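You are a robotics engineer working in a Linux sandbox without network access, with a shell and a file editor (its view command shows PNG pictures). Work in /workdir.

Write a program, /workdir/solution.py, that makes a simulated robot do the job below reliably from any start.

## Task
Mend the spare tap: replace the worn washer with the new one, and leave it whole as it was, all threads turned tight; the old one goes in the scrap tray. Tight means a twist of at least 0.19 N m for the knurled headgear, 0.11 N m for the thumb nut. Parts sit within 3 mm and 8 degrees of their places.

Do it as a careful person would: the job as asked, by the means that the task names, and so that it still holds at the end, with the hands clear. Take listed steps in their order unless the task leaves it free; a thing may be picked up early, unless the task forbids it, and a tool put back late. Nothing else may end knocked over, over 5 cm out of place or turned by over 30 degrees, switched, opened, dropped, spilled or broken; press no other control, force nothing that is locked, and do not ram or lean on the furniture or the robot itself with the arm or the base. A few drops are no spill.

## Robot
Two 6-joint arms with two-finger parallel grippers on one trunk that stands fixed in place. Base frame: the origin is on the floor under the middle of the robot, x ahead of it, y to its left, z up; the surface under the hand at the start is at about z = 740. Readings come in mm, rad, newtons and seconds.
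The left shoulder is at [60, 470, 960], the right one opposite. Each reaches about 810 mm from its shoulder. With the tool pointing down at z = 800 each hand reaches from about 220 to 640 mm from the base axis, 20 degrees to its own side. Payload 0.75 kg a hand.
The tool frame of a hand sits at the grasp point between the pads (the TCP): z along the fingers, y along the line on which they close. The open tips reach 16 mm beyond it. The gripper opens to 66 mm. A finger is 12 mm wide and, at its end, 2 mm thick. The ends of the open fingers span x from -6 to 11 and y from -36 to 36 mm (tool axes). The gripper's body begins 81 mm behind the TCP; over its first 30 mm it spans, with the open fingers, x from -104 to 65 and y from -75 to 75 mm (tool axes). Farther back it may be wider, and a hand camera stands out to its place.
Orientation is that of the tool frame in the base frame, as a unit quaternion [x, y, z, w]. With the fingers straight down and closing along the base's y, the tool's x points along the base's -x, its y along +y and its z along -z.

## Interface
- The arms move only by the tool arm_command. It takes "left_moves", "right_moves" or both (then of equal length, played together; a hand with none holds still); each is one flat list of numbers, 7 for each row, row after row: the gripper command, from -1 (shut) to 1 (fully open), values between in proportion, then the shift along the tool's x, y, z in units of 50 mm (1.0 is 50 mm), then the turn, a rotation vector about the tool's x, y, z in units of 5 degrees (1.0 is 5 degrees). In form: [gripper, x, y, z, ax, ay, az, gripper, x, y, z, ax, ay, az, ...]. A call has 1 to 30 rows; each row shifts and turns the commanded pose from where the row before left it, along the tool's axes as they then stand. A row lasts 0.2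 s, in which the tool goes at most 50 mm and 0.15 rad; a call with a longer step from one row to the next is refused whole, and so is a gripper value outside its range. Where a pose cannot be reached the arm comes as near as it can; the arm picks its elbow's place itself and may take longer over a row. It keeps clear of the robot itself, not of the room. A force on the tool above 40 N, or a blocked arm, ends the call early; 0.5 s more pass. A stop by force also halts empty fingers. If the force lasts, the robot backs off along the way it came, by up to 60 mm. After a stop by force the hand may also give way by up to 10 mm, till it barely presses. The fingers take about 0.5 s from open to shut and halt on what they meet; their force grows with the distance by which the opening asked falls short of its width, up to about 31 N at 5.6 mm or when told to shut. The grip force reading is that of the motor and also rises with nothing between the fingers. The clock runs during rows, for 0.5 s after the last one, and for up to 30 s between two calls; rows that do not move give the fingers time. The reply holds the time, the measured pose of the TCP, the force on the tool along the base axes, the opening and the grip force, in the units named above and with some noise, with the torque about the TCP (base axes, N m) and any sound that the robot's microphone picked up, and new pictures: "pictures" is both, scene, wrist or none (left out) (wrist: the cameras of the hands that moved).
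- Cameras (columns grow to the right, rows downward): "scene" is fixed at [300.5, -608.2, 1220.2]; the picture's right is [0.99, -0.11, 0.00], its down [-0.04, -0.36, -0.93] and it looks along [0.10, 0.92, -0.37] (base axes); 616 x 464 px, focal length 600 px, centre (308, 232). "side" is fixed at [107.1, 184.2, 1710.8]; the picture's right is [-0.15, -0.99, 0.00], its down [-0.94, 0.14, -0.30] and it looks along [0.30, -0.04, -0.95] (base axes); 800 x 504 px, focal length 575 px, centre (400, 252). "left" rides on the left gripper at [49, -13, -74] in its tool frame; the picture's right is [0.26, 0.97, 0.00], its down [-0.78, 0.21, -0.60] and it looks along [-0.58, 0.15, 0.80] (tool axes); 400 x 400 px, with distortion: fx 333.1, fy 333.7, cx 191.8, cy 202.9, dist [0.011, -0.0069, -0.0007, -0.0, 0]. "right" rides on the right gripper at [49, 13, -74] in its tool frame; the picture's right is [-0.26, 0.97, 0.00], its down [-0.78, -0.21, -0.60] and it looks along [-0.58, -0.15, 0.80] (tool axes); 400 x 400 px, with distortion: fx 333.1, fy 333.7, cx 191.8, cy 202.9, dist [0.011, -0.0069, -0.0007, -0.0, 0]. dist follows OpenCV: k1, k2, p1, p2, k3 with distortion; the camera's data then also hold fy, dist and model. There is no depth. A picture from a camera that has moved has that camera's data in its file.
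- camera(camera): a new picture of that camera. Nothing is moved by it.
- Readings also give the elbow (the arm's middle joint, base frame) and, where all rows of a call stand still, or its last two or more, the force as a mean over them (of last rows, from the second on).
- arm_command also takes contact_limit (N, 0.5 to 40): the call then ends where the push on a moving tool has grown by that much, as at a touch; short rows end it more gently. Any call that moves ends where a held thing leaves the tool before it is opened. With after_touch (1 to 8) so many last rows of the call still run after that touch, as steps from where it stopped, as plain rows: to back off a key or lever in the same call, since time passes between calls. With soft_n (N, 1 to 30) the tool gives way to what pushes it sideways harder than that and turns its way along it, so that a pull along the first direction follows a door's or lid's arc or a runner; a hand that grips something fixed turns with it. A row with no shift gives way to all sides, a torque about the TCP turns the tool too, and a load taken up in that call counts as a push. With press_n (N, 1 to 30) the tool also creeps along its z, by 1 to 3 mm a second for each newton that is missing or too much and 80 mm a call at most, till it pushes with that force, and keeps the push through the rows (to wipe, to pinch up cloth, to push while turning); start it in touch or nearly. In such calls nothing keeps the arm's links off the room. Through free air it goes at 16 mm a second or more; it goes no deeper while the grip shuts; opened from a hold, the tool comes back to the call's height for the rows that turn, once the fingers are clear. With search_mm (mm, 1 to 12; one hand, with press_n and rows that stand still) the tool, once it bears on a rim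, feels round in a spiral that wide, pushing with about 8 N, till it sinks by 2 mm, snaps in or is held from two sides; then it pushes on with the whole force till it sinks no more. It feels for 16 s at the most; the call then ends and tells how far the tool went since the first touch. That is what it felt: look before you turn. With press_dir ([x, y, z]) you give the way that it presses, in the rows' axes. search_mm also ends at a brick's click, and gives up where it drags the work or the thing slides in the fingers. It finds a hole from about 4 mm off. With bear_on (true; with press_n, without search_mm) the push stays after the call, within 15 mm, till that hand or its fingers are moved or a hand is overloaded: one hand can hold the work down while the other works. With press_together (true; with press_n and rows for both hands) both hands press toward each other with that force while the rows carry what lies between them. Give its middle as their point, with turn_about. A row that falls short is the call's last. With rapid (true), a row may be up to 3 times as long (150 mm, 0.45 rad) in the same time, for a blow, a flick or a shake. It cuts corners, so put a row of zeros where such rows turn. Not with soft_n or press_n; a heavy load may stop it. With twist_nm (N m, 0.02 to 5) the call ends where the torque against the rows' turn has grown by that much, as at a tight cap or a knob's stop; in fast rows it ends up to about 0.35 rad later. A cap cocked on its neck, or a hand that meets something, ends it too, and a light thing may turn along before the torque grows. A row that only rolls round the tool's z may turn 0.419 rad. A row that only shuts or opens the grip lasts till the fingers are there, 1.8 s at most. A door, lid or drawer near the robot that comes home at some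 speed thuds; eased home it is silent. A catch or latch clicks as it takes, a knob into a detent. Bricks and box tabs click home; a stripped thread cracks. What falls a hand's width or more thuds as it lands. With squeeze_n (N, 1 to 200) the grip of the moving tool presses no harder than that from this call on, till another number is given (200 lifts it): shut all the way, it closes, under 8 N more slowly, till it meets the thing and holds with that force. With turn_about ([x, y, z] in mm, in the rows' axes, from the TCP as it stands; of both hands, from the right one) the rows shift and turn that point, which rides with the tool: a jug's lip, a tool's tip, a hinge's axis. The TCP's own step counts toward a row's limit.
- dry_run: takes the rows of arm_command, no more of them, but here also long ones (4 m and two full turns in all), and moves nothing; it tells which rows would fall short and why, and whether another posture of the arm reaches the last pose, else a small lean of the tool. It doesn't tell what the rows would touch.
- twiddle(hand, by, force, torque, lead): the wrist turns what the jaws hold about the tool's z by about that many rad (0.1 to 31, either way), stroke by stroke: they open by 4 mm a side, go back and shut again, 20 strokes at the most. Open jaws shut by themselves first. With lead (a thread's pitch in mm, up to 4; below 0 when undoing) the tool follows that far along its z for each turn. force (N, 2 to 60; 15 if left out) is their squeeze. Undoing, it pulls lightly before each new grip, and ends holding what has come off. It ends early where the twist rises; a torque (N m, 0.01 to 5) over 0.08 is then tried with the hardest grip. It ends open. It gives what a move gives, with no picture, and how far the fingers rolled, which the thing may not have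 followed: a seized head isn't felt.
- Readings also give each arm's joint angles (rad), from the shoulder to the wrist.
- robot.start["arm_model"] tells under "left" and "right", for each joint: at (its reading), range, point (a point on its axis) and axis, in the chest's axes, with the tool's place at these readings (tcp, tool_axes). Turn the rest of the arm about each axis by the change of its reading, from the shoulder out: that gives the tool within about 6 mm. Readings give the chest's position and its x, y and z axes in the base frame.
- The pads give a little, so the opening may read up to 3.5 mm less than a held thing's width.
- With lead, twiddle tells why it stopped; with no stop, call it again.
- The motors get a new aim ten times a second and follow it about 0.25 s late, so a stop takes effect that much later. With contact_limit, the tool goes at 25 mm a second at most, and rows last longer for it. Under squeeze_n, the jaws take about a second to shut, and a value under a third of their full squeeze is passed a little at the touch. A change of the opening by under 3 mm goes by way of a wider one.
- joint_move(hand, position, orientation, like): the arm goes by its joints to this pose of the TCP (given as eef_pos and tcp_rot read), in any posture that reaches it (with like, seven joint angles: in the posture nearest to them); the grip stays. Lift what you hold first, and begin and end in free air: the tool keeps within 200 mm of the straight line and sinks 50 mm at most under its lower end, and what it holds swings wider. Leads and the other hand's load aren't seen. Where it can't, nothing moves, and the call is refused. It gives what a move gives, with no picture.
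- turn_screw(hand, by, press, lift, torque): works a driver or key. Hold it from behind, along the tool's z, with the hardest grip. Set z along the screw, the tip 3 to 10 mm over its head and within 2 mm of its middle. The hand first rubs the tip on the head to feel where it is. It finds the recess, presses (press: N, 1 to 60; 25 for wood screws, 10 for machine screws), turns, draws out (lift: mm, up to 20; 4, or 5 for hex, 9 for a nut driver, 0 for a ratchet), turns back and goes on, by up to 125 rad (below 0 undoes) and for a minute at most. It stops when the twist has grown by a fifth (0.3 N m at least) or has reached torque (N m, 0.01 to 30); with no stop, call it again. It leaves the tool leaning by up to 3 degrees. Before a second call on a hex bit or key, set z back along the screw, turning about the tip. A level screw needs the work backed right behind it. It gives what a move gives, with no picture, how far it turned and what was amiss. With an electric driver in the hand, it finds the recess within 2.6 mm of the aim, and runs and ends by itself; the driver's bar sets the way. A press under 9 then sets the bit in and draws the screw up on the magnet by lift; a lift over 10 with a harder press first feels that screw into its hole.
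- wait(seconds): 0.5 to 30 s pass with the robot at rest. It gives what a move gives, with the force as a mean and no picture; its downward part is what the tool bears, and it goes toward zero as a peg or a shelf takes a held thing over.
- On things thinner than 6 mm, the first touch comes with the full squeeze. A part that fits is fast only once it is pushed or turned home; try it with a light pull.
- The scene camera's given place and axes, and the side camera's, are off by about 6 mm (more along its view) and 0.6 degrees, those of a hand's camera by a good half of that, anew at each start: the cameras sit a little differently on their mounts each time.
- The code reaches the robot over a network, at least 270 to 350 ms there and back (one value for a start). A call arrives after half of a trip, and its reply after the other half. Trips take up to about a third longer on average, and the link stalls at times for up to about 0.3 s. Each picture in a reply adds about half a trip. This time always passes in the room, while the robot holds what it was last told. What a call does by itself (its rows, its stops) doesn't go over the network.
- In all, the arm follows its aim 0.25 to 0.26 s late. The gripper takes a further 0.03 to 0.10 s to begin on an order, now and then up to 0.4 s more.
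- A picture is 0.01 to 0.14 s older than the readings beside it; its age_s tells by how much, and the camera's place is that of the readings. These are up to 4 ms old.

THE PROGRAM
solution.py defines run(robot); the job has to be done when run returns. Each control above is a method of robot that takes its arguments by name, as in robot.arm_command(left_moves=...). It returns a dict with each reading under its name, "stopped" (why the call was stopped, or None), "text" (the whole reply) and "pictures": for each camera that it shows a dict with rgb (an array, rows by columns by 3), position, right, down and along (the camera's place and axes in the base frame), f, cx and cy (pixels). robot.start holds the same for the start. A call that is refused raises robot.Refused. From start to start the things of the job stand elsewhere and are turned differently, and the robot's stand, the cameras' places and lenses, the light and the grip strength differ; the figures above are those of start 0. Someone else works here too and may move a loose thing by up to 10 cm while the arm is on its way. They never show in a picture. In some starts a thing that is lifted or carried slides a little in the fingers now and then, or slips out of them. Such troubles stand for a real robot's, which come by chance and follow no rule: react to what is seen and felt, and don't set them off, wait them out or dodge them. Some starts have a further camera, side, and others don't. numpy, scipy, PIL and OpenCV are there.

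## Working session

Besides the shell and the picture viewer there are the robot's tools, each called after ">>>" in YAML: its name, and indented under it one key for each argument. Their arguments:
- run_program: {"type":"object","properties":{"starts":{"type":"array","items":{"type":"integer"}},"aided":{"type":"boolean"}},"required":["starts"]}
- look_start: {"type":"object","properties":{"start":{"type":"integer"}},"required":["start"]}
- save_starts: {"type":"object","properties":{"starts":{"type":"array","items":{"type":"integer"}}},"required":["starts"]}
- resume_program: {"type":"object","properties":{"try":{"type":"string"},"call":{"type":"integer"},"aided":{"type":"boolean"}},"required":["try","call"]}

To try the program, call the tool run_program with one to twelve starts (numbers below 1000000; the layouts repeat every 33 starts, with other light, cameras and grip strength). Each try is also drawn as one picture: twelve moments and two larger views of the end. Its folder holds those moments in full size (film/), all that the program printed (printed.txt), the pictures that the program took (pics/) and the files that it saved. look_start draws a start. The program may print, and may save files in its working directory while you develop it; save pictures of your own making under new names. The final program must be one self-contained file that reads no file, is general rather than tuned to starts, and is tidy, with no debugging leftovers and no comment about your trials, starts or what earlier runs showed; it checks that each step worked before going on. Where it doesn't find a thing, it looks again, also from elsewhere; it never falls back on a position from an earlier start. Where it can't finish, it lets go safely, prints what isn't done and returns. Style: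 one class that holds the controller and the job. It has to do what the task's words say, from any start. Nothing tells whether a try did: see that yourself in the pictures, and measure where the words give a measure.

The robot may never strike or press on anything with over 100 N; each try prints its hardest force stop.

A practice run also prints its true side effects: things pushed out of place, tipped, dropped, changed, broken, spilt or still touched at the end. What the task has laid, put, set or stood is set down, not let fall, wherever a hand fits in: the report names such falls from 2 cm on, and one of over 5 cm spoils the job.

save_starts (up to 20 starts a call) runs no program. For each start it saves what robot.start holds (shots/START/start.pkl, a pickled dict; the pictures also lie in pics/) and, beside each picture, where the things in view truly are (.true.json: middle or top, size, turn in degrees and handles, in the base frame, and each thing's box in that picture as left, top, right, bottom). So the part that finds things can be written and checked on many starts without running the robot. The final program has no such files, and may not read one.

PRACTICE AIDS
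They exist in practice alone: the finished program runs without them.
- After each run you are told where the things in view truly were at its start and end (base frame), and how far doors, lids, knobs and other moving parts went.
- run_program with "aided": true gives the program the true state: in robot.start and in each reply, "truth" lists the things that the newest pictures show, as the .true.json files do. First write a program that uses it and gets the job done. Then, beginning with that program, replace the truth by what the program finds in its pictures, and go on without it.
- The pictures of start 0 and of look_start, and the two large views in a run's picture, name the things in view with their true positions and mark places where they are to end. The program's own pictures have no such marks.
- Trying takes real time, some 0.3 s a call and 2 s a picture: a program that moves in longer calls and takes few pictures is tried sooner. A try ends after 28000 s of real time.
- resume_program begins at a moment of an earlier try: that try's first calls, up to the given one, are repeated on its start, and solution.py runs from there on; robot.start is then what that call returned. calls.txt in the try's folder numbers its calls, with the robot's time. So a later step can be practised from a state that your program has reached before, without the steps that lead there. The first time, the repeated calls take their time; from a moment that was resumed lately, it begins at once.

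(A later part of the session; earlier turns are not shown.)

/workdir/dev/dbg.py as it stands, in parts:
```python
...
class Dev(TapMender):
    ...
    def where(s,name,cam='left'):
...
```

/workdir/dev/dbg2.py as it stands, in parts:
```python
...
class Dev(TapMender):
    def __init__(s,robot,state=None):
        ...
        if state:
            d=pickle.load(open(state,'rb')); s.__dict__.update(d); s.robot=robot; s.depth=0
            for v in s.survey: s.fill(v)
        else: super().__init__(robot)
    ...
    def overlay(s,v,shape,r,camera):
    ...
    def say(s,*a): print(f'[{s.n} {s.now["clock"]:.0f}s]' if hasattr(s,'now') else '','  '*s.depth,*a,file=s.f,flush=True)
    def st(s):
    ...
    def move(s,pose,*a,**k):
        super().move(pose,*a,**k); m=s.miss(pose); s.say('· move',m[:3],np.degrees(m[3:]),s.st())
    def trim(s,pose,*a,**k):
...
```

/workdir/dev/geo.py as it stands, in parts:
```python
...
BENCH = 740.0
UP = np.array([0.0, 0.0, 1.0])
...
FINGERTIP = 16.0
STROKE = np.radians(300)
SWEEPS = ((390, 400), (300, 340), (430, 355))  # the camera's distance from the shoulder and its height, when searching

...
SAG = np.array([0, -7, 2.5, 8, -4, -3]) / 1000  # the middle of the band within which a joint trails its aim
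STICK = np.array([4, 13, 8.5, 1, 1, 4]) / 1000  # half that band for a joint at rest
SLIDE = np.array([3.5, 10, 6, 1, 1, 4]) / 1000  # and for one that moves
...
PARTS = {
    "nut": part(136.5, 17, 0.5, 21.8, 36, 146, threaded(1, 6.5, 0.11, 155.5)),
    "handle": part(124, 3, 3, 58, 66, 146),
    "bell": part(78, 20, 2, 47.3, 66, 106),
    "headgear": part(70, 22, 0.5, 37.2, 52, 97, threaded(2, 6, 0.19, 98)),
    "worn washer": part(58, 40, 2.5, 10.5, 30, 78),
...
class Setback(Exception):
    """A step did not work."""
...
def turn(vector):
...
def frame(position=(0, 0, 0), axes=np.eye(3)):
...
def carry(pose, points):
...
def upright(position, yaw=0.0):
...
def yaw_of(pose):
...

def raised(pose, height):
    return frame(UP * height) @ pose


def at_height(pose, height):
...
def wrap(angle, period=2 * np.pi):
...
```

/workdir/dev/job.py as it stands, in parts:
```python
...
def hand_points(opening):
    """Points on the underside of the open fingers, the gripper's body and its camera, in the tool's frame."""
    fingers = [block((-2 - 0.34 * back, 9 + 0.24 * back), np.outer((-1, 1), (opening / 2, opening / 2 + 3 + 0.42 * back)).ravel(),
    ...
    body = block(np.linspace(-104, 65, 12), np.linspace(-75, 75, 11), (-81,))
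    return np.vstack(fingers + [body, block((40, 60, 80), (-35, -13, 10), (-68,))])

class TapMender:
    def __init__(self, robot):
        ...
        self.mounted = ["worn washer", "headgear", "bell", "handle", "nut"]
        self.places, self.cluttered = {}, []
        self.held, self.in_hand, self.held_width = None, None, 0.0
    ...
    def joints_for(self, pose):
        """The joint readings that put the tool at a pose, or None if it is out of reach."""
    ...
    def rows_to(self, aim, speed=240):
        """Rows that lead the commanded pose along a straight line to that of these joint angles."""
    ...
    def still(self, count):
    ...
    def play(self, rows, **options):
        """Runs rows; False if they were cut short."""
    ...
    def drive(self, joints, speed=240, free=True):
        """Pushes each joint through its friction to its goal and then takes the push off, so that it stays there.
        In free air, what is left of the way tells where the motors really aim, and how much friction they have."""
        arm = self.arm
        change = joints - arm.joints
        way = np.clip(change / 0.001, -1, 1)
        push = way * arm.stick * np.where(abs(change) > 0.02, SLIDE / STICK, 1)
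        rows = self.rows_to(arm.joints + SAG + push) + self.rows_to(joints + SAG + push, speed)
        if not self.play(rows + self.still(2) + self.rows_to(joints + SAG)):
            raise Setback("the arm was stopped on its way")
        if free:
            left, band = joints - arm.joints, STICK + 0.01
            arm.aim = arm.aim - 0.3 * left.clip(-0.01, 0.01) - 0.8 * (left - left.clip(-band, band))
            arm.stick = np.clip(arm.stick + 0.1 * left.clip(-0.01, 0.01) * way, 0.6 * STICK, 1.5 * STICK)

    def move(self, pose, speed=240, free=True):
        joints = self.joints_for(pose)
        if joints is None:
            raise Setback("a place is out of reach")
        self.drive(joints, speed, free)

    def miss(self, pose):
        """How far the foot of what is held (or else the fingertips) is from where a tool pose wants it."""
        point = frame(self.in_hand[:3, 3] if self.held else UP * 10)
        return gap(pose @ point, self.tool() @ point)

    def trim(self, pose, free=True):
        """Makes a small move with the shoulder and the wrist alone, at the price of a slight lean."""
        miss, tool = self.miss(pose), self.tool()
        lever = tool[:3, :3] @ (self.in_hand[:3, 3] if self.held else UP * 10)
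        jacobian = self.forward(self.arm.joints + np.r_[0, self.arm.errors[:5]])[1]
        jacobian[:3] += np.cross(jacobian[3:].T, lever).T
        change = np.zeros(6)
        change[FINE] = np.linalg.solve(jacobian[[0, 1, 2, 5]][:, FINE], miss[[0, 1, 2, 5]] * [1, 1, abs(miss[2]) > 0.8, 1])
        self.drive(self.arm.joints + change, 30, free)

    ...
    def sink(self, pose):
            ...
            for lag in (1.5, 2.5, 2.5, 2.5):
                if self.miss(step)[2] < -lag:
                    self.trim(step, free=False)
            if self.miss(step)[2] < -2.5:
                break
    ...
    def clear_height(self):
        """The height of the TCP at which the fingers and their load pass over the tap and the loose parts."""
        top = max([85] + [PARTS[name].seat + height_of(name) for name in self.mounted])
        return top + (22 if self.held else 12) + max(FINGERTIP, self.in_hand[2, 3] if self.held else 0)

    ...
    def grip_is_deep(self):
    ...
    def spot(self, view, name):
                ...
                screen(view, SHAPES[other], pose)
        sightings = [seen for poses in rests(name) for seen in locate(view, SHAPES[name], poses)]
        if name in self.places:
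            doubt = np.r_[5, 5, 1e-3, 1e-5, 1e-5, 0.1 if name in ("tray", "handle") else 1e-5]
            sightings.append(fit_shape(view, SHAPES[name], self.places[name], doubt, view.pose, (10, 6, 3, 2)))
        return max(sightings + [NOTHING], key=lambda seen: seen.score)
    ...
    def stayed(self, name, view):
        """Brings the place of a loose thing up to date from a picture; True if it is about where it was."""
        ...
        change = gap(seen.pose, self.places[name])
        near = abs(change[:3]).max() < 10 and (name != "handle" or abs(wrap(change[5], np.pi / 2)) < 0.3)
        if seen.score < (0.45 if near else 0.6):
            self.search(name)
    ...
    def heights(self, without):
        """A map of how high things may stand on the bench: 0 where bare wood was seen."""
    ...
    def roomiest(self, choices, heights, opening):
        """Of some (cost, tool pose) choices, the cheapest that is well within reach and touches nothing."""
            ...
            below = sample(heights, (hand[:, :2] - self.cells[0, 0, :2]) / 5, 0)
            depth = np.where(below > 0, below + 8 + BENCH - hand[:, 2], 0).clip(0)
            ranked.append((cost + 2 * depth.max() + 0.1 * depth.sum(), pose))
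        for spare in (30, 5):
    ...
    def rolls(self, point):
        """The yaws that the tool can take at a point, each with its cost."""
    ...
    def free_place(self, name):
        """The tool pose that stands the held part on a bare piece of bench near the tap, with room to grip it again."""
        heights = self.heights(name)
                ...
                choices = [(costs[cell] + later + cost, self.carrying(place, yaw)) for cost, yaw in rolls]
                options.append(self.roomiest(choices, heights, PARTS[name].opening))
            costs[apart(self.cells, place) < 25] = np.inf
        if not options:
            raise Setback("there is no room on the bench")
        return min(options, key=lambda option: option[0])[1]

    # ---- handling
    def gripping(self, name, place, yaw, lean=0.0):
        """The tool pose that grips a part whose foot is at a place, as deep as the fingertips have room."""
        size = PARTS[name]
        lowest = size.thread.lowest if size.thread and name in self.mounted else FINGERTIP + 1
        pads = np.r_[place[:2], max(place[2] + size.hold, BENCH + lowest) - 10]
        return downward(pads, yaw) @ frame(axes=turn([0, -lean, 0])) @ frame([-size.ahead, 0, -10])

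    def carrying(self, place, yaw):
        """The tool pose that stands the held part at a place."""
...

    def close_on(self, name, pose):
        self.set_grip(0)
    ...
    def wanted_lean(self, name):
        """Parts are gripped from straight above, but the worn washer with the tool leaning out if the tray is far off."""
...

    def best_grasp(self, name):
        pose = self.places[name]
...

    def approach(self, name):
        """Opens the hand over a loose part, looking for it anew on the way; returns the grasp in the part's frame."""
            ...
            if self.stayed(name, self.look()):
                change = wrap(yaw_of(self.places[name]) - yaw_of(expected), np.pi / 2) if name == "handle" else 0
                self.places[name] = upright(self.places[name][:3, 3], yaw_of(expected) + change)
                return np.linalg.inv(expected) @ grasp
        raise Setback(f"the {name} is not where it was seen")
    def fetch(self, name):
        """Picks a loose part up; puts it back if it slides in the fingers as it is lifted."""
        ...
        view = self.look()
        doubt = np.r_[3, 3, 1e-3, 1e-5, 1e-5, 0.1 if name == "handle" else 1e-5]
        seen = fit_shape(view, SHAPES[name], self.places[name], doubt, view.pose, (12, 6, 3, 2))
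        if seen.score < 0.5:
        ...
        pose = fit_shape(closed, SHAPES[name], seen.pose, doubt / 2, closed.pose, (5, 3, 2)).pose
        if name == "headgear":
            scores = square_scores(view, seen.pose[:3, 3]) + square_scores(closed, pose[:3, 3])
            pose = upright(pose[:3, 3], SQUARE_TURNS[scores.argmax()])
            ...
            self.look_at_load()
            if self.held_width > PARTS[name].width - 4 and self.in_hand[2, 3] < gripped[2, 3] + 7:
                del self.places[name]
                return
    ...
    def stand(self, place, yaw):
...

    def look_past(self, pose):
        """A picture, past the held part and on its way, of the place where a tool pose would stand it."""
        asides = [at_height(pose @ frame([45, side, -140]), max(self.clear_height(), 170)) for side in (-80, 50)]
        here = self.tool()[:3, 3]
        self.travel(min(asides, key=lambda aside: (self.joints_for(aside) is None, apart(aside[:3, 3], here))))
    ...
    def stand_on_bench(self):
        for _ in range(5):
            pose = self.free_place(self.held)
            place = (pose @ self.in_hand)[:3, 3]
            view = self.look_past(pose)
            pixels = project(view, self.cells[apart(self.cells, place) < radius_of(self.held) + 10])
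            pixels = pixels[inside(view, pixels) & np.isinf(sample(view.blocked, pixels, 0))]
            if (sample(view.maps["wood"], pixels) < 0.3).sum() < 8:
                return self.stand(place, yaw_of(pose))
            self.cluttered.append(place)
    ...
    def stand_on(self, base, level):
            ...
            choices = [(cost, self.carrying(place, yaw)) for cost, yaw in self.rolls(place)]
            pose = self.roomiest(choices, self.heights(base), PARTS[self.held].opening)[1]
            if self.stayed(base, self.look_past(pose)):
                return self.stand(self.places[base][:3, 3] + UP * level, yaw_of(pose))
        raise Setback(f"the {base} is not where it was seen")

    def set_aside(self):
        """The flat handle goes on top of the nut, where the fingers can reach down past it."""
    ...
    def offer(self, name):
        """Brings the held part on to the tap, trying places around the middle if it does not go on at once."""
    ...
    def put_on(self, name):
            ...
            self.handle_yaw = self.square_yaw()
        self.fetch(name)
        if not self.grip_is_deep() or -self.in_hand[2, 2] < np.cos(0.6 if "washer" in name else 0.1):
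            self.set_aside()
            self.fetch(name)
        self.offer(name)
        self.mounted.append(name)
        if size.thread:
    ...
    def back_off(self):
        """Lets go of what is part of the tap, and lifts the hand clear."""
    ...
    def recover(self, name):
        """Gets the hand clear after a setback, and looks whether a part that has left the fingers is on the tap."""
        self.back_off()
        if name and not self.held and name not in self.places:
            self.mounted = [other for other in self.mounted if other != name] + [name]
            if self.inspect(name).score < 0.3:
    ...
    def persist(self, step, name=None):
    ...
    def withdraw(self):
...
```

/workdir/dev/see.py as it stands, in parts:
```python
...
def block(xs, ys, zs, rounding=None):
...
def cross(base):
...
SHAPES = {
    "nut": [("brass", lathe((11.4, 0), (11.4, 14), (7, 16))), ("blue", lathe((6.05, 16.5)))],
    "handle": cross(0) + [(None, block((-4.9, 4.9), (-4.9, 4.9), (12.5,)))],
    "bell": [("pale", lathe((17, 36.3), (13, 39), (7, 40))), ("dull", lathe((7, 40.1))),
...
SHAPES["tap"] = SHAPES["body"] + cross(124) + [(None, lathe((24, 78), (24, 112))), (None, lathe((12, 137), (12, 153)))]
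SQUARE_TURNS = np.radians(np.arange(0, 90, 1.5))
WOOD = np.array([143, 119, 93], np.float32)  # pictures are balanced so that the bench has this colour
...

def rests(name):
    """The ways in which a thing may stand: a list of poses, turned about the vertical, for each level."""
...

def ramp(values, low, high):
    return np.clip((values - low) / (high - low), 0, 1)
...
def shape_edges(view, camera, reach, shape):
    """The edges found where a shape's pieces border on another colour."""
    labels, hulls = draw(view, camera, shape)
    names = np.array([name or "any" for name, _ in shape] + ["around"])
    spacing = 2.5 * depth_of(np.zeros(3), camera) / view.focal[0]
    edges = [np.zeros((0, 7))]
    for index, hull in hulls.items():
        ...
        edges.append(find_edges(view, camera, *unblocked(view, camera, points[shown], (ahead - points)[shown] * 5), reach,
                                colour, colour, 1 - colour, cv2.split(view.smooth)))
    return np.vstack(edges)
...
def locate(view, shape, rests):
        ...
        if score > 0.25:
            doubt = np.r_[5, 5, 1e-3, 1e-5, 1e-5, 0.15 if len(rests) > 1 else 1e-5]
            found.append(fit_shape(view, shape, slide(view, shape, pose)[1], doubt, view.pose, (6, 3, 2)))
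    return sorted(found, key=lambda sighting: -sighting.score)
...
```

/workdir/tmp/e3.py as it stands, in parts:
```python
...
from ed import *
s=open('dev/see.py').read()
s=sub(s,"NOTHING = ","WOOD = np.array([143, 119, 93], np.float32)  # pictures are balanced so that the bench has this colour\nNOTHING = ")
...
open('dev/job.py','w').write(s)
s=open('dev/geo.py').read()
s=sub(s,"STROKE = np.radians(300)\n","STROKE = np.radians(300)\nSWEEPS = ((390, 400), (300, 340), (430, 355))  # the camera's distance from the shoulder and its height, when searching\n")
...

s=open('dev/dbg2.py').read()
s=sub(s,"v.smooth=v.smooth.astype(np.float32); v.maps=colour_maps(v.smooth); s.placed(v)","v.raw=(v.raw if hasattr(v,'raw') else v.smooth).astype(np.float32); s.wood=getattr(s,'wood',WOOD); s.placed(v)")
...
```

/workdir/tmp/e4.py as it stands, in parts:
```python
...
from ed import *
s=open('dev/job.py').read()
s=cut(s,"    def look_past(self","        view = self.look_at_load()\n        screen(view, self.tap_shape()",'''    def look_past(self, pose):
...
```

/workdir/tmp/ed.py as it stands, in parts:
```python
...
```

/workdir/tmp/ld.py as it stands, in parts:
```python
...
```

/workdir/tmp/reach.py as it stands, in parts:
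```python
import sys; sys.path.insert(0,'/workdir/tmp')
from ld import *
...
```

```bash
cd /workdir && cat > tmp/e50.py <<'E'
import sys; sys.path.insert(0,'/workdir/tmp')
from ed import *
g=open('dev/geo.py').read()
g=sub(g,'''SWEEPS = (''','''STEEPEST = np.radians(44)  # the lean at which the gripper's body still clears the bench
SWEEPS = (''')
g=sub(g,'''def raised(pose, height):''','''def lying(pose):
    return pose[2, 2] < 0.5


def raised(pose, height):''')
open('dev/geo.py','w').write(g)

s=open('dev/see.py').read()
s=sub(s,'''SQUARE_TURNS =''','''TIPPED = {"worn washer": 1.8, "new washer": 1.8, "headgear": 1.88}  # the tilt of a part that lies on its side
SQUARE_TURNS =''')
s=cut(s,'def rests(name):','def ramp(','''def resting(name, tilt):
    """The pose of a part that is tilted by a rotation vector and has its lowest point at z = 0."""
    axes = turn(tilt)
    return frame(-UP * min((points @ axes[2]).min() for _, points in SHAPES[name]), axes)


def rests(name, fallen=False):
    """The ways in which a thing may rest: for each way a list of poses, turned about the vertical."""
    yaws = np.radians(np.arange(0, {"handle": 90, "tray": 180, "tap": 360}.get(name, 1), 15))
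    levels = [BENCH] + [BENCH + height_of("nut")] * (name == "handle")
    ways = [[upright(UP * level, yaw) for yaw in yaws] for level in levels]
    if fallen and name in TIPPED:
        ways.append([upright(UP * BENCH, yaw) @ resting(name, [0, TIPPED[name], 0]) for yaw in np.arange(24) * np.pi / 12])
    return ways


def shows_turn(name, pose):
    return name in ("tray", "handle") or lying(pose)


def level_doubt(shift, spin):
    """The doubt of a pose that can only shift along the bench and turn on it."""
    return np.r_[shift, shift, 1e-3, 1e-5, 1e-5, max(spin, 1e-5)]


''')
s=sub(s,'''            doubt = np.r_[5, 5, 1e-3, 1e-5, 1e-5, 0.15 if len(rests) > 1 else 1e-5]
''','''            doubt = level_doubt(5, 0.15 * (len(rests) > 1))
''')
open('dev/see.py','w').write(s)

j=open('dev/job.py').read()
j=sub(j,'''    """Points on the underside of the open fingers, the gripper's body and its camera, in the tool's frame."""''',
'''    """Points on the open fingers, the gripper's body, its camera and the wrist, in the tool's frame."""''')
j=sub(j,'''    return np.vstack(fingers + [body, block((40, 60, 80), (-35, -13, 10), (-68,))])''',
'''    wrist = block((-50, 0, 50), (-50, 0, 50), (-130, -170, -210))
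    return np.vstack(fingers + [body, wrist, block((40, 60, 80), (-35, -13, 10), (-68,))])''')
j=sub(j,'self.places, self.cluttered = {}, []','self.places, self.cluttered, self.maybe_fallen = {}, [], set()')
j=cut(j,'''        In free air, what is left''','''    def miss(self''','''        In free air, what is left of the way tells where the motors really aim, and how much friction they have.
        Where a touch is expected, returns False if the arm was stopped."""
        arm = self.arm
        change = joints - arm.joints
        way = np.clip(change / 0.001, -1, 1)
        push = way * arm.stick * np.where(abs(change) > 0.02, SLIDE / STICK, 1)
        rows = self.rows_to(arm.joints + SAG + push) + self.rows_to(joints + SAG + push, speed)
        done = self.play(rows + self.still(2) + self.rows_to(joints + SAG))
        if free and not done:
            raise Setback("the arm was stopped on its way")
        if free:
            left, band = joints - arm.joints, STICK + 0.01
            arm.aim = arm.aim - 0.3 * left.clip(-0.01, 0.01) - 0.8 * (left - left.clip(-band, band))
            arm.stick = np.clip(arm.stick + 0.1 * left.clip(-0.01, 0.01) * way, 0.6 * STICK, 1.5 * STICK)
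        return done

    def move(self, pose, speed=240, free=True):
        joints = self.joints_for(pose)
        if joints is None:
            raise Setback("a place is out of reach")
        return self.drive(joints, speed, free)

''')
j=sub(j,'''        miss, tool = self.miss(pose), self.tool()
''','''        miss, tool = self.miss(pose), self.tool()
        if -tool[2, 2] < np.cos(0.6):
            return self.move(pose, 30, free)
''')
j=sub(j,'        self.drive(self.arm.joints + change, 30, free)','        return self.drive(self.arm.joints + change, 30, free)')
j=sub(j,'''                if self.miss(step)[2] < -lag:
                    self.trim(step, free=False)
''','''                if self.miss(step)[2] < -lag and not self.trim(step, free=False):
                    return -self.miss(pose)[2]
''')
j=sub(j,'max(FINGERTIP, self.in_hand[2, 3] if self.held else 0)','max(FINGERTIP, np.linalg.norm(self.in_hand[:3, 3]) if self.held else 0)')
j=sub(j,'''        sightings = [seen for poses in rests(name) for seen in locate(view, SHAPES[name], poses)]
        if name in self.places:
            doubt = np.r_[5, 5, 1e-3, 1e-5, 1e-5, 0.1 if name in ("tray", "handle") else 1e-5]
''','''        sightings = [seen for poses in rests(name, name in self.maybe_fallen) for seen in locate(view, SHAPES[name], poses)]
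        if name in self.places:
            doubt = level_doubt(5, 0.1 * shows_turn(name, self.places[name]))
''')
j=sub(j,'''        near = abs(change[:3]).max() < 10 and (name != "handle" or abs(wrap(change[5], np.pi / 2)) < 0.3)
''','''        near = abs(change[:3]).max() < 10 and abs(wrap(change[5], np.pi / 2)) * shows_turn(name, seen.pose) < 0.3
''')
j=sub(j,'''            depth = np.where(below > 0, below + 8 + BENCH - hand[:, 2], 0).clip(0)
''','''            depth = (np.where(below > 0, below + 8, -0.06 * points[:, 2]) + BENCH - hand[:, 2]).clip(0)
''')
j=sub(j,'''        lowest = size.thread.lowest if size.thread and name in self.mounted else FINGERTIP + 1
''','''        lowest = size.thread.lowest if size.thread and name in self.mounted else FINGERTIP + 1 + 3 * abs(lean)
''')
j=cut(j,'    def carrying(self','    def close_on(','''    def carrying(self, place, yaw, steepest=STEEPEST):
        """The tool pose that stands the held part at a place, as nearly upright as the hand's lean allows."""
        tool = np.linalg.inv(self.in_hand)
        lean = np.arccos(np.clip(-tool[2, 2], -1, 1))
        if lean > steepest:
            tool = resting(self.held, np.cross(UP, tool[:3, 2]) * (lean - steepest) / np.sin(lean)) @ tool
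        return upright(place, yaw - yaw_of(tool)) @ tool

''')
j=cut(j,'    def best_grasp(self','    def approach(','''    def top_grasps(self, name):
        """The grasps of a standing part, each with its cost."""
        pose = self.places[name]
        for cost, yaw in self.rolls(pose[:3, 3]):
            if name == "handle":
                yaw += wrap(yaw_of(pose) - yaw, np.pi / 2)
            for lean in np.radians(np.arange(-20, 51, 10)):
                extra = abs(lean - self.wanted_lean(name)) * (30 if "washer" in name else 230)
                yield cost + extra, self.gripping(name, pose[:3, 3], yaw, lean)

    def side_grasps(self, name):
        """The grasps across a fallen part; the more they lean towards its top, the better it can be stood up."""
        pose, pads = self.places[name], UP * (PARTS[name].hold - 10)
        for cost, yaw, sign in ((0, yaw_of(pose), -1), (10, yaw_of(pose) + np.pi, 1)):
            for lean in np.linspace(0, STEEPEST, 6):
                yield cost + 100 * (STEEPEST - lean), self.gripping(name, carry(pose, pads) - pads, yaw, sign * lean)

    def best_grasp(self, name):
        choices = self.side_grasps(name) if lying(self.places[name]) else self.top_grasps(name)
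        return self.roomiest(choices, self.heights(name), PARTS[name].opening)[1]

''')
j=sub(j,'''                change = wrap(yaw_of(self.places[name]) - yaw_of(expected), np.pi / 2) if name == "handle" else 0
                self.places[name] = upright(self.places[name][:3, 3], yaw_of(expected) + change)
''','''                change = wrap(yaw_of(self.places[name]) - yaw_of(expected), np.pi / 2) * shows_turn(name, expected)
                self.places[name] = upright(self.places[name][:3, 3], change) @ frame(axes=expected[:3, :3])
''')
j=sub(j,'''        doubt = np.r_[3, 3, 1e-3, 1e-5, 1e-5, 0.1 if name == "handle" else 1e-5]
''','''        doubt = level_doubt(3, 0.1 * shows_turn(name, self.places[name]))
''')
j=sub(j,'''        if name == "headgear":
            scores = square''','''        if name == "headgear" and not lying(pose):
            scores = square''')
j=sub(j,'''            if self.held_width > PARTS[name].width - 4 and self.in_hand[2, 3] < gripped[2, 3] + 7:
''','''            if lying(pose) or self.held_width > PARTS[name].width - 4 and self.in_hand[2, 3] < gripped[2, 3] + 7:
''')
j=cut(j,'    def look_past(self','        here = self.tool()[:3, 3]','''    def look_past(self, place, yaw):
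        """A picture, past the held part and on its way, of the place where it is to stand."""
        pose = self.carrying(place, yaw, 0.53)
        asides = [at_height(pose @ frame([45, side, -140]), max(self.clear_height(), 170)) for side in (-80, 50)]
''')
j=sub(j,'''            pose = self.free_place(self.held)
            place = (pose @ self.in_hand)[:3, 3]
            view = self.look_past(pose)
''','''            place, yaw = self.free_place(self.held)
            view = self.look_past(place, yaw)
''')
j=sub(j,'                return self.stand(place, yaw_of(pose))','                return self.stand(place, yaw)')
j=sub(j,'''            pose = self.roomiest(choices, self.heights(base), PARTS[self.held].opening)[1]
            if self.stayed(base, self.look_past(pose)):
                return self.stand(self.places[base][:3, 3] + UP * level, yaw_of(pose))
''','''            yaw = yaw_of(self.roomiest(choices, self.heights(base), PARTS[self.held].opening)[1])
            if self.stayed(base, self.look_past(place, yaw)):
                return self.stand(self.places[base][:3, 3] + UP * level, yaw)
''')
j=sub(j,'''        """The tool pose that stands the held part on a bare piece of bench near the tap, with room to grip it again."""''',
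'''        """A bare piece of bench near the tap, with room to grip the held part again, and the tool's yaw to stand it there."""''')
j=sub(j,'''                options.append(self.roomiest(choices, heights, PARTS[name].opening))
''','''                options.append((*self.roomiest(choices, heights, PARTS[name].opening), place))
''')
j=sub(j,'''        return min(options, key=lambda option: option[0])[1]
''','''        _, pose, place = min(options, key=lambda option: option[0])
        return place, yaw_of(pose)
''')
j=sub(j,'''        self.fetch(name)
        if not self.grip_is_deep() or -self.in_hand[2, 2] < np.cos(0.6 if "washer" in name else 0.1):
            self.set_aside()
            self.fetch(name)
        self.offer(name)
''','''        self.fetch(name)
        if not self.grip_is_deep() or -self.in_hand[2, 2] < np.cos(0.6 if "washer" in name else 0.1):
            raise Setback(f"the {name} needs a better grip")
        self.offer(name)
''')
j=sub(j,'''        self.back_off()
        if name and not self.held''','''        self.back_off()
        self.maybe_fallen.add(name)
        if name and not self.held''')
open('dev/job.py','w').write(j)
d=open('dev/dbg2.py').read()
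d=sub(d,"        super().move(pose,*a,**k); m=s.miss(pose); s.say('· move',m[:3],np.degrees(m[3:]),s.st())","        r=super().move(pose,*a,**k); m=s.miss(pose); s.say('· move',m[:3],np.degrees(m[3:]),s.st()); return r")
d=sub(d,"QUIET={","QUIET={'top_grasps','side_grasps',")
d=sub(d,"s.robot=robot; s.depth=0\n","s.robot=robot; s.depth=0; s.maybe_fallen=getattr(s,'maybe_fallen',set())\n")
open('dev/dbg2.py','w').write(d)
E
python3 tmp/e50.py && cat > tmp/lie.py <<'E'
import sys,time; sys.path.insert(0,'/workdir/tmp')
from ld import *
m=load_state('runs/044_start40/state_216.pkl'); m.maybe_fallen={'new washer','headgear','worn washer'}; m.places={}
ims=[]
for run,k,name in (('045_start40',72,'new washer'),('045_start40',72,'headgear'),('045_start40',57,'new washer'),('045_start40',57,'headgear'),('040_start38',28,'worn washer'),('040_start38',29,'worn washer'),('040_start38',30,'worn washer'),('045_start40',67,'worn washer')):
    v=SimpleNamespace(**pickle.load(open(f'runs/{run}/v{k:03d}.pkl','rb'))); v.raw=v.raw.astype(np.float32); v.rgb=v.raw
    v.smooth=balanced(v.raw,getattr(v,'wood',WOOD)); v.maps=colour_maps(v); v.blocked=finger_depths(v,v.camera,v.width)
    screen(v,SHAPES['body'],v.tap)
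    t=time.time(); ss=[(seen.score,lying(seen.pose),seen) for poses in rests(name,True) for seen in locate(v,SHAPES[name],poses)]
    ss.sort(key=lambda x:-x[0])
    print(run,k,name,round(time.time()-t,1),[(round(a,2),b,c.pose[:2,3].round().tolist(),round(np.degrees(yaw_of(c.pose)))) for a,b,c in ss[:4]])
    ims.append(overlay(v,SHAPES[name],ss[0][2].pose,ss[0][2].fit) if ss else v.raw)
tile(ims,4)
E
python3 tmp/lie.py
```

```text
045_start40 72 new washer 0.7 [(0.87, np.False_, [249.0, 257.0], 0), (0.61, np.True_, [268.0, 191.0], -120), (0.49, np.True_, [275.0, 244.0], 144), (0.0, np.False_, [259.0, 163.0], 0)]
045_start40 72 headgear 0.7 [(0.97, np.True_, [275.0, 174.0], -128), (0.94, np.False_, [266.0, 161.0], 0), (0.53, np.True_, [444.0, -181.0], 15), (0.22, np.True_, [253.0, 246.0], 149)]
045_start40 57 new washer 0.6 [(0.87, np.False_, [241.0, -35.0], 0), (0.82, np.False_, [248.0, 257.0], 0), (0.0, np.False_, [270.0, 183.0], 0), (0.0, np.False_, [469.0, -176.0], 0)]
045_start40 57 headgear 0.6 [(0.92, np.False_, [262.0, 186.0], 0), (0.86, np.True_, [267.0, 203.0], -107), (0.58, np.True_, [476.0, -167.0], -40), (0.0, np.False_, [496.0, -191.0], 0)]Traceback (most recent call last):
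  File "/workdir/tmp/lie.py", line 6, in <module>
    v=SimpleNamespace(**pickle.load(open(f'runs/{run}/v{k:03d}.pkl','rb'))); v.raw=v.raw.astype(np.float32); v.rgb=v.raw
                                                                                   ^^^^^
AttributeError: 'types.SimpleNamespace' object has no attribute 'raw'
```

View /workdir/tmp/a.png

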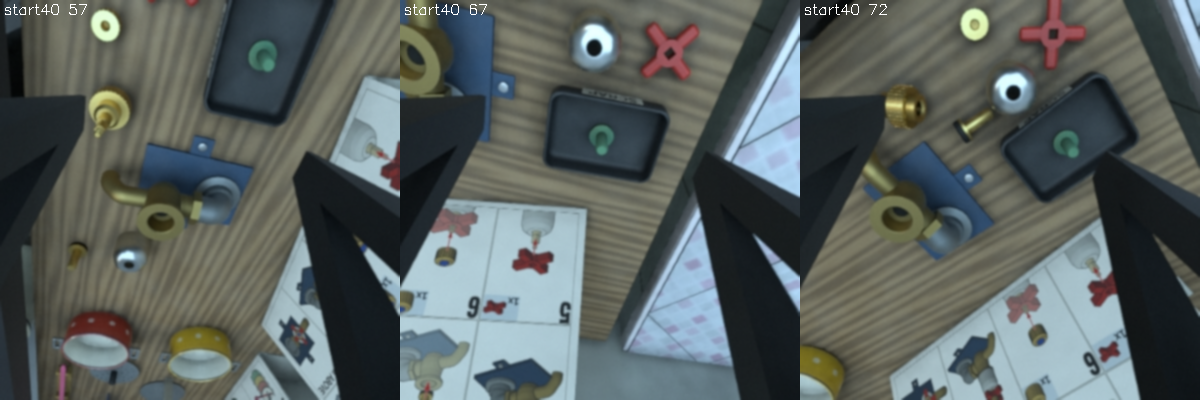

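```bash
cd /workdir && sed -i "s/v.raw=v.raw.astype(np.float32); v.rgb=v.raw/v.raw=(v.raw if hasattr(v,'raw') else v.smooth).astype(np.float32); v.rgb=v.raw/" tmp/lie.py && python3 tmp/lie.py
```

```text
045_start40 72 new washer 0.7 [(0.87, np.False_, [249.0, 257.0], 0), (0.61, np.True_, [268.0, 191.0], -120), (0.49, np.True_, [275.0, 244.0], 144), (0.0, np.False_, [259.0, 163.0], 0)]
045_start40 72 headgear 0.7 [(0.97, np.True_, [275.0, 174.0], -128), (0.94, np.False_, [266.0, 161.0], 0), (0.53, np.True_, [444.0, -181.0], 15), (0.22, np.True_, [253.0, 246.0], 149)]
045_start40 57 new washer 0.7 [(0.87, np.False_, [241.0, -35.0], 0), (0.82, np.False_, [248.0, 257.0], 0), (0.0, np.False_, [270.0, 183.0], 0), (0.0, np.False_, [469.0, -176.0], 0)]
045_start40 57 headgear 0.7 [(0.92, np.False_, [262.0, 186.0], 0), (0.86, np.True_, [267.0, 203.0], -107), (0.58, np.True_, [476.0, -167.0], -40), (0.0, np.False_, [496.0, -191.0], 0)]
040_start38 28 worn washer 0.1 [(0.9, np.True_, [274.0, 229.0], -28), (0.0, np.False_, [291.0, 222.0], 0)]
040_start38 29 worn washer 0.1 [(0.89, np.True_, [274.0, 228.0], -28), (0.0, np.False_, [290.0, 220.0], 0)]
040_start38 30 worn washer 0.1 [(0.87, np.True_, [274.0, 230.0], -28), (0.0, np.False_, [295.0, 220.0], 0)]
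045_start40 67 worn washer 0.1 [(0.95, np.False_, [391.0, 271.0], 0), (0.0, np.True_, [374.0, 266.0], 15)]
```

View /workdir/tmp/a.png

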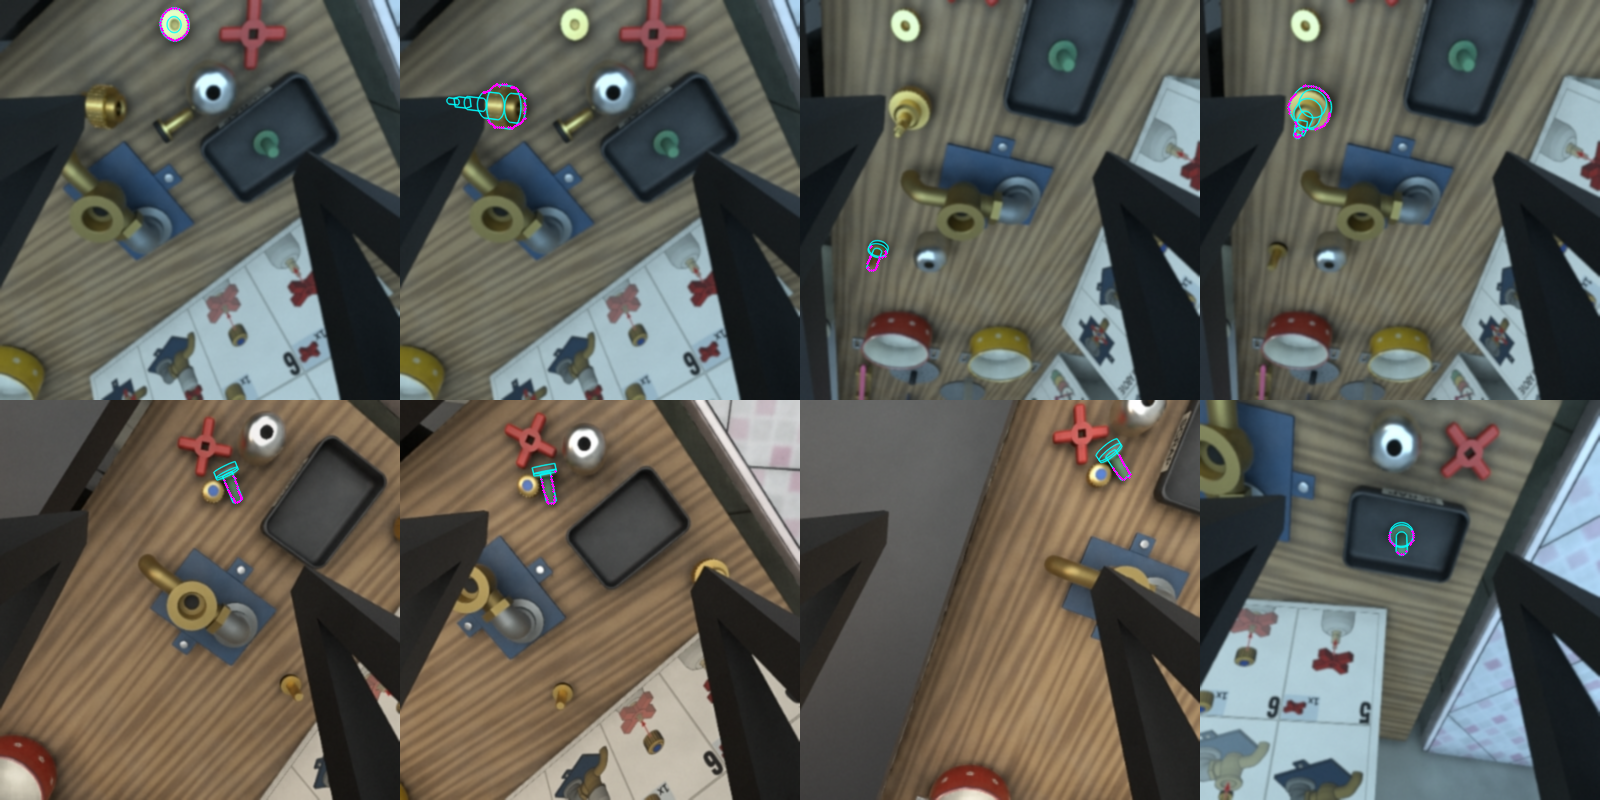

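```bash
cd /workdir && cat > tmp/lie2.py <<'E'
import sys,time; sys.path.insert(0,'/workdir/tmp')
from ld import *
run,k,name='045_start40',72,'new washer'
v=SimpleNamespace(**pickle.load(open(f'runs/{run}/v{k:03d}.pkl','rb'))); v.raw=v.raw.astype(np.float32); v.rgb=v.raw
v.smooth=balanced(v.raw,v.wood); v.maps=colour_maps(v); v.blocked=finger_depths(v,v.camera,v.width)
c=(slice(70,170),slice(130,230))
big=lambda a: cv2.resize(a[c],None,fx=5,fy=5,interpolation=cv2.INTER_CUBIC)
b0=v.blocked.copy(); screen(v,SHAPES['body'],v.tap)
tile([big(v.smooth),big(np.dstack([v.maps['brass']*255,v.maps['brass']*255,np.isfinite(v.blocked)*255.]).astype(np.float32))],2)
P=on_level(v,(165,130),754)
for yaw in range(-60,0,5):
    g=upright(np.r_[P[:2],740],np.radians(yaw+40))@resting(name,[0,1.8,0])
    s=fit_shape(v,SHAPES[name],slide(v,SHAPES[name],g)[1],level_doubt(5,.15),v.pose,(6,3,2)); print(yaw+40,round(slide(v,SHAPES[name],g)[0],2),round(s.score,2),round(np.degrees(yaw_of(s.pose))))
E
python3 tmp/lie2.py
```

```text
-20 0.25 0.0 -20
-15 0.3 0.0 -15
-10 0.35 0.0 -10
-5 0.36 0.0 -5
0 0.37 0.0 0
5 0.37 0.0 5
10 0.35 0.0 10
15 0.35 0.0 15
20 0.34 0.0 20
25 0.33 0.0 25
30 0.35 0.0 30
35 0.35 0.0 35
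```

View /workdir/tmp/a.png

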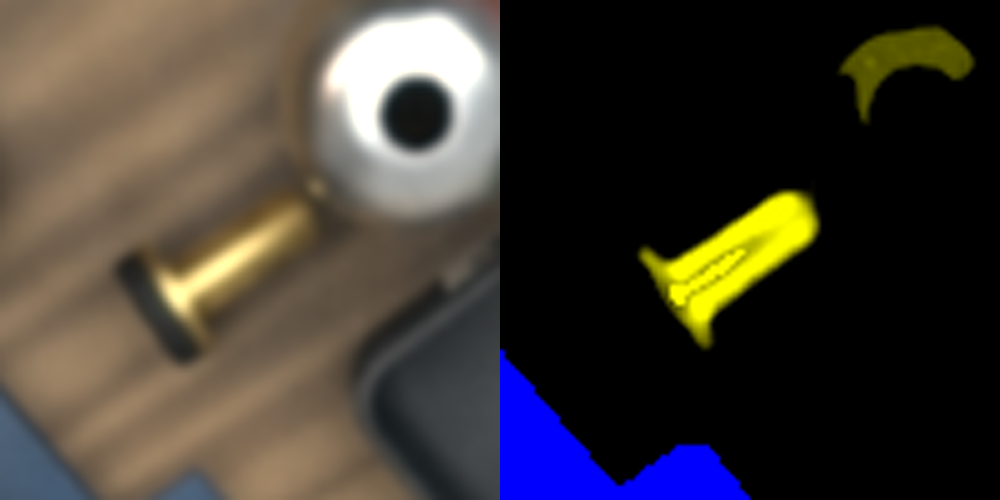

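```bash
cd /workdir && cat >> tmp/lie2.py <<'E'
print('---')
shape=SHAPES[name]; R=rests(name,True)[1]; nm,points=shape[0]
middle=carry(R[0],points.mean(0)); size=0.25*np.ptp(points,axis=0).max()*v.focal[0]/(v.pose[2,3]-middle[2])
heat=cv2.GaussianBlur(v.maps[nm]*np.isinf(v.blocked).astype(np.float32),(0,0),size)
peaks=np.argwhere((heat==ndimage.maximum_filter(heat,int(3*size)+1))&(heat>0.2)); print(size,peaks,[heat[tuple(p)] for p in peaks])
for p in peaks:
    if abs(p[1]-175)<15:
        spot=on_level(v,p[::-1],middle[2])
        for r in R:
            st=frame((spot-carry(r,points.mean(0)))*[1,1,0])@r; sc,po=slide(v,shape,st); sc2,po2=slide(v,shape,po)
            s=fit_shape(v,shape,po2,level_doubt(5,.15),v.pose,(6,3,2))
            print(round(np.degrees(yaw_of(r))),round(sc,2),round(sc2,2),round(s.score,2),round(np.degrees(yaw_of(s.pose))))
E
python3 tmp/lie2.py | sed -n '/---/,$p'
```

```text
---
6.36645547166013 [[ 24 174]
 [107 106]
 [122 175]
 [359   0]
 [363 179]
 [368  26]
 [399 235]] [np.float32(0.9164121), np.float32(0.994942), np.float32(0.6097288), np.float32(0.9762506), np.float32(0.20904392), np.float32(0.9704314), np.float32(0.51375866)]
0 0.46 0.45 0.0 0
15 0.47 0.46 0.0 15
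30 0.49 0.48 0.0 30
45 0.5 0.49 0.48 50
60 0.49 0.48 0.0 60
75 0.47 0.47 0.49 69
90 0.52 0.47 0.5 86
105 0.63 0.47 0.5 114
120 0.68 0.46 0.49 124
135 0.7 0.48 0.49 144
150 0.69 0.5 0.0 150
165 0.7 0.46 0.51 159
180 0.66 0.48 0.0 180
-165 0.56 0.48 0.54 -166
-150 0.5 0.49 0.51 -156
-135 0.5 0.49 0.5 -133
-120 0.5 0.48 0.48 -129
-105 0.49 0.48 0.49 -118
-90 0.46 0.45 0.0 -90
-75 0.47 0.45 0.0 -75
-60 0.45 0.44 0.0 -60
-45 0.44 0.42 0.0 -45
-30 0.45 0.42 0.0 -30
-15 0.45 0.44 0.0 -15
0 0.37 0.35 0.0 0
15 0.33 0.32 0.0 15
30 0.33 0.32 0.0 30
45 0.4 0.39 0.0 45
60 0.54 0.53 0.0 60
75 0.72 0.73 0.0 75
90 0.8 0.8 0.0 90
105 0.59 0.59 0.0 105
120 0.39 0.4 0.0 120
135 0.26 0.27 0.0 135
150 0.24 0.24 0.0 150
165 0.23 0.23 0.0 165
180 0.27 0.26 0.0 180
-165 0.27 0.28 0.0 -165
-150 0.27 0.27 0.0 -150
-135 0.35 0.35 0.0 -135
-120 0.51 0.5 0.0 -120
-105 0.68 0.66 0.0 -105
-90 0.78 0.77 0.0 -90
-75 0.74 0.72 0.0 -75
-60 0.62 0.59 0.0 -60
-45 0.45 0.45 0.0 -45
-30 0.38 0.36 0.0 -30
-15 0.39 0.38 0.0 -15
0 0.31 0.31 0.0 0
15 0.23 0.22 0.0 15
30 0.19 0.19 0.0 30
45 0.18 0.17 0.0 45
60 0.17 0.17 0.0 60
75 0.22 0.21 0.0 75
90 0.26 0.26 0.0 90
105 0.26 0.26 0.0 105
120 0.25 0.25 0.0 120
135 0.22 0.22 0.0 135
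150 0.18 0.18 0.0 150
165 0.17 0.17 0.0 165
180 0.17 0.17 0.0 180
-165 0.17 0.17 0.0 -165
-150 0.14 0.14 0.0 -150
-135 0.12 0.11 0.0 -135
-120 0.14 0.15 0.0 -120
-105 0.19 0.18 0.0 -105
-90 0.26 0.26 0.0 -90
-75 0.34 0.34 0.0 -75
-60 0.35 0.36 0.0 -60
-45 0.33 0.33 0.0 -45
-30 0.36 0.36 0.0 -30
-15 0.37 0.37 0.0 -15
```

```bash
cd /workdir && cat > tmp/e51.py <<'E'
import sys; sys.path.insert(0,'/workdir/tmp')
from ed import *
s=open('dev/see.py').read()
s=sub(s,'''    """The edges found where a shape's pieces border on another colour."""
    labels, hulls = draw(view, camera, shape)
''','''    """The edges found where a shape's pieces border on another colour.
    Seen from the side, shiny round parts fade into the bench, so that only their hue tells where they end."""
    channels = cv2.split(view.smooth) if camera[2, 3] > 0.45 * np.linalg.norm(camera[:3, 3]) else None
    labels, hulls = draw(view, camera, shape)
''')
s=sub(s,"colour, colour, 1 - colour, cv2.split(view.smooth)))","colour, colour, 1 - colour, channels))")
open('dev/see.py','w').write(s)
E
python3 tmp/e51.py; python3 tmp/lie.py
cat > solution.py <<'E'
import sys; sys.path.insert(0,'/workdir/dev')
from dbg2 import *
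def run(robot):
    s=Dev(robot,'/workdir/runs/040_start38/state_223.pkl'); s.maybe_fallen.add('worn washer')
    s.persist(s.take_off,'worn washer')
    s.withdraw()
E
```

```text
045_start40 72 new washer 0.7 [(0.87, np.False_, [249.0, 257.0], 0), (0.83, np.True_, [317.0, 187.0], 86), (0.6, np.True_, [269.0, 191.0], -122), (0.53, np.True_, [270.0, 238.0], 133)]
045_start40 72 headgear 0.7 [(0.96, np.True_, [275.0, 175.0], -127), (0.94, np.False_, [266.0, 161.0], 0), (0.52, np.True_, [441.0, -180.0], 6), (0.22, np.True_, [254.0, 245.0], 153)]
045_start40 57 new washer 0.6 [(0.87, np.False_, [241.0, -35.0], 0), (0.82, np.False_, [248.0, 257.0], 0), (0.61, np.True_, [277.0, 212.0], -144), (0.0, np.False_, [270.0, 183.0], 0)]
045_start40 57 headgear 0.5 [(0.92, np.False_, [262.0, 186.0], 0), (0.87, np.True_, [267.0, 203.0], -107), (0.59, np.True_, [480.0, -168.0], -44), (0.0, np.False_, [496.0, -191.0], 0)]
040_start38 28 worn washer 0.1 [(0.89, np.True_, [275.0, 229.0], -28), (0.0, np.False_, [291.0, 222.0], 0)]
040_start38 29 worn washer 0.1 [(0.9, np.True_, [274.0, 227.0], -26), (0.0, np.False_, [290.0, 220.0], 0)]
040_start38 30 worn washer 0.1 [(0.87, np.True_, [274.0, 230.0], -28), (0.0, np.False_, [295.0, 220.0], 0)]
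045_start40 67 worn washer 0.1 [(0.95, np.False_, [391.0, 271.0], 0), (0.0, np.True_, [374.0, 266.0], 15)]
```

>>> resume_program:
  try: "040_start38"
  call: 223
  aided: true

```text
start 38: the program ran to its end; ended at 599 s after 34 calls; force stops 0; side effects: none; picture: runs/046_start38/film.png
truly, at the start (base frame, mm): new washer middle [506.0, 80.0, 759.0], turned 0.0 degrees; bell cover middle [336.0, 100.0, 838.0], turned -90.0 degrees; cross handle middle [336.0, 100.0, 870.0], turned -90.0 degrees; thumb nut middle [336.0, 100.0, 885.0], turned -90.0 degrees; scrap top [391.0, 265.0, 744.0], turned -88.0 degrees; scrap tray middle [391.0, 265.0, 753.0], turned -88.0 degrees; red tin middle [291.0, -235.0, 763.0], turned 0.0 degrees; yellow tin middle [471.0, -235.0, 763.0], turned 0.0 degrees; tap leaflet middle [658.0, 104.0, 873.0], turned -84.0 degrees; rice rack middle [331.0, -375.0, 755.0], turned -90.0 degrees
truly, at the end (base frame, mm): new washer middle [506.0, 80.0, 759.0], turned 0.0 degrees; bell cover middle [296.0, 279.0, 760.0], turned -16.0 degrees; cross handle middle [251.0, 238.0, 746.0], turned 26.0 degrees; knurled headgear middle [490.0, 310.0, 778.0], turned 103.0 degrees; thumb nut middle [285.0, 207.0, 751.0], turned 93.0 degrees; worn washer middle [387.0, 264.0, 763.0], turned 33.0 degrees; scrap top [392.0, 264.0, 744.0], turned -88.0 degrees; scrap tray middle [392.0, 264.0, 753.0], turned -88.0 degrees; long spoon middle [234.0, -451.0, 757.0], turned -90.0 degrees; spoon rest middle [234.0, -448.0, 748.0], turned -90.0 degrees; rice rack middle [331.0, -375.0, 755.0], turned -90.0 degrees; divider middle [341.0, -541.0, 755.0], turned -30.0 degrees; red tin middle [291.0, -235.0, 763.0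], turned 0.0 degrees; tiffin frame middle [446.0, -450.0, 820.0], turned -90.0 degrees; tap leaflet middle [658.0, 104.0, 873.0], turned -84.0 degrees; yellow tin middle [471.0, -235.0, 763.0], turned 0.0 degrees
```

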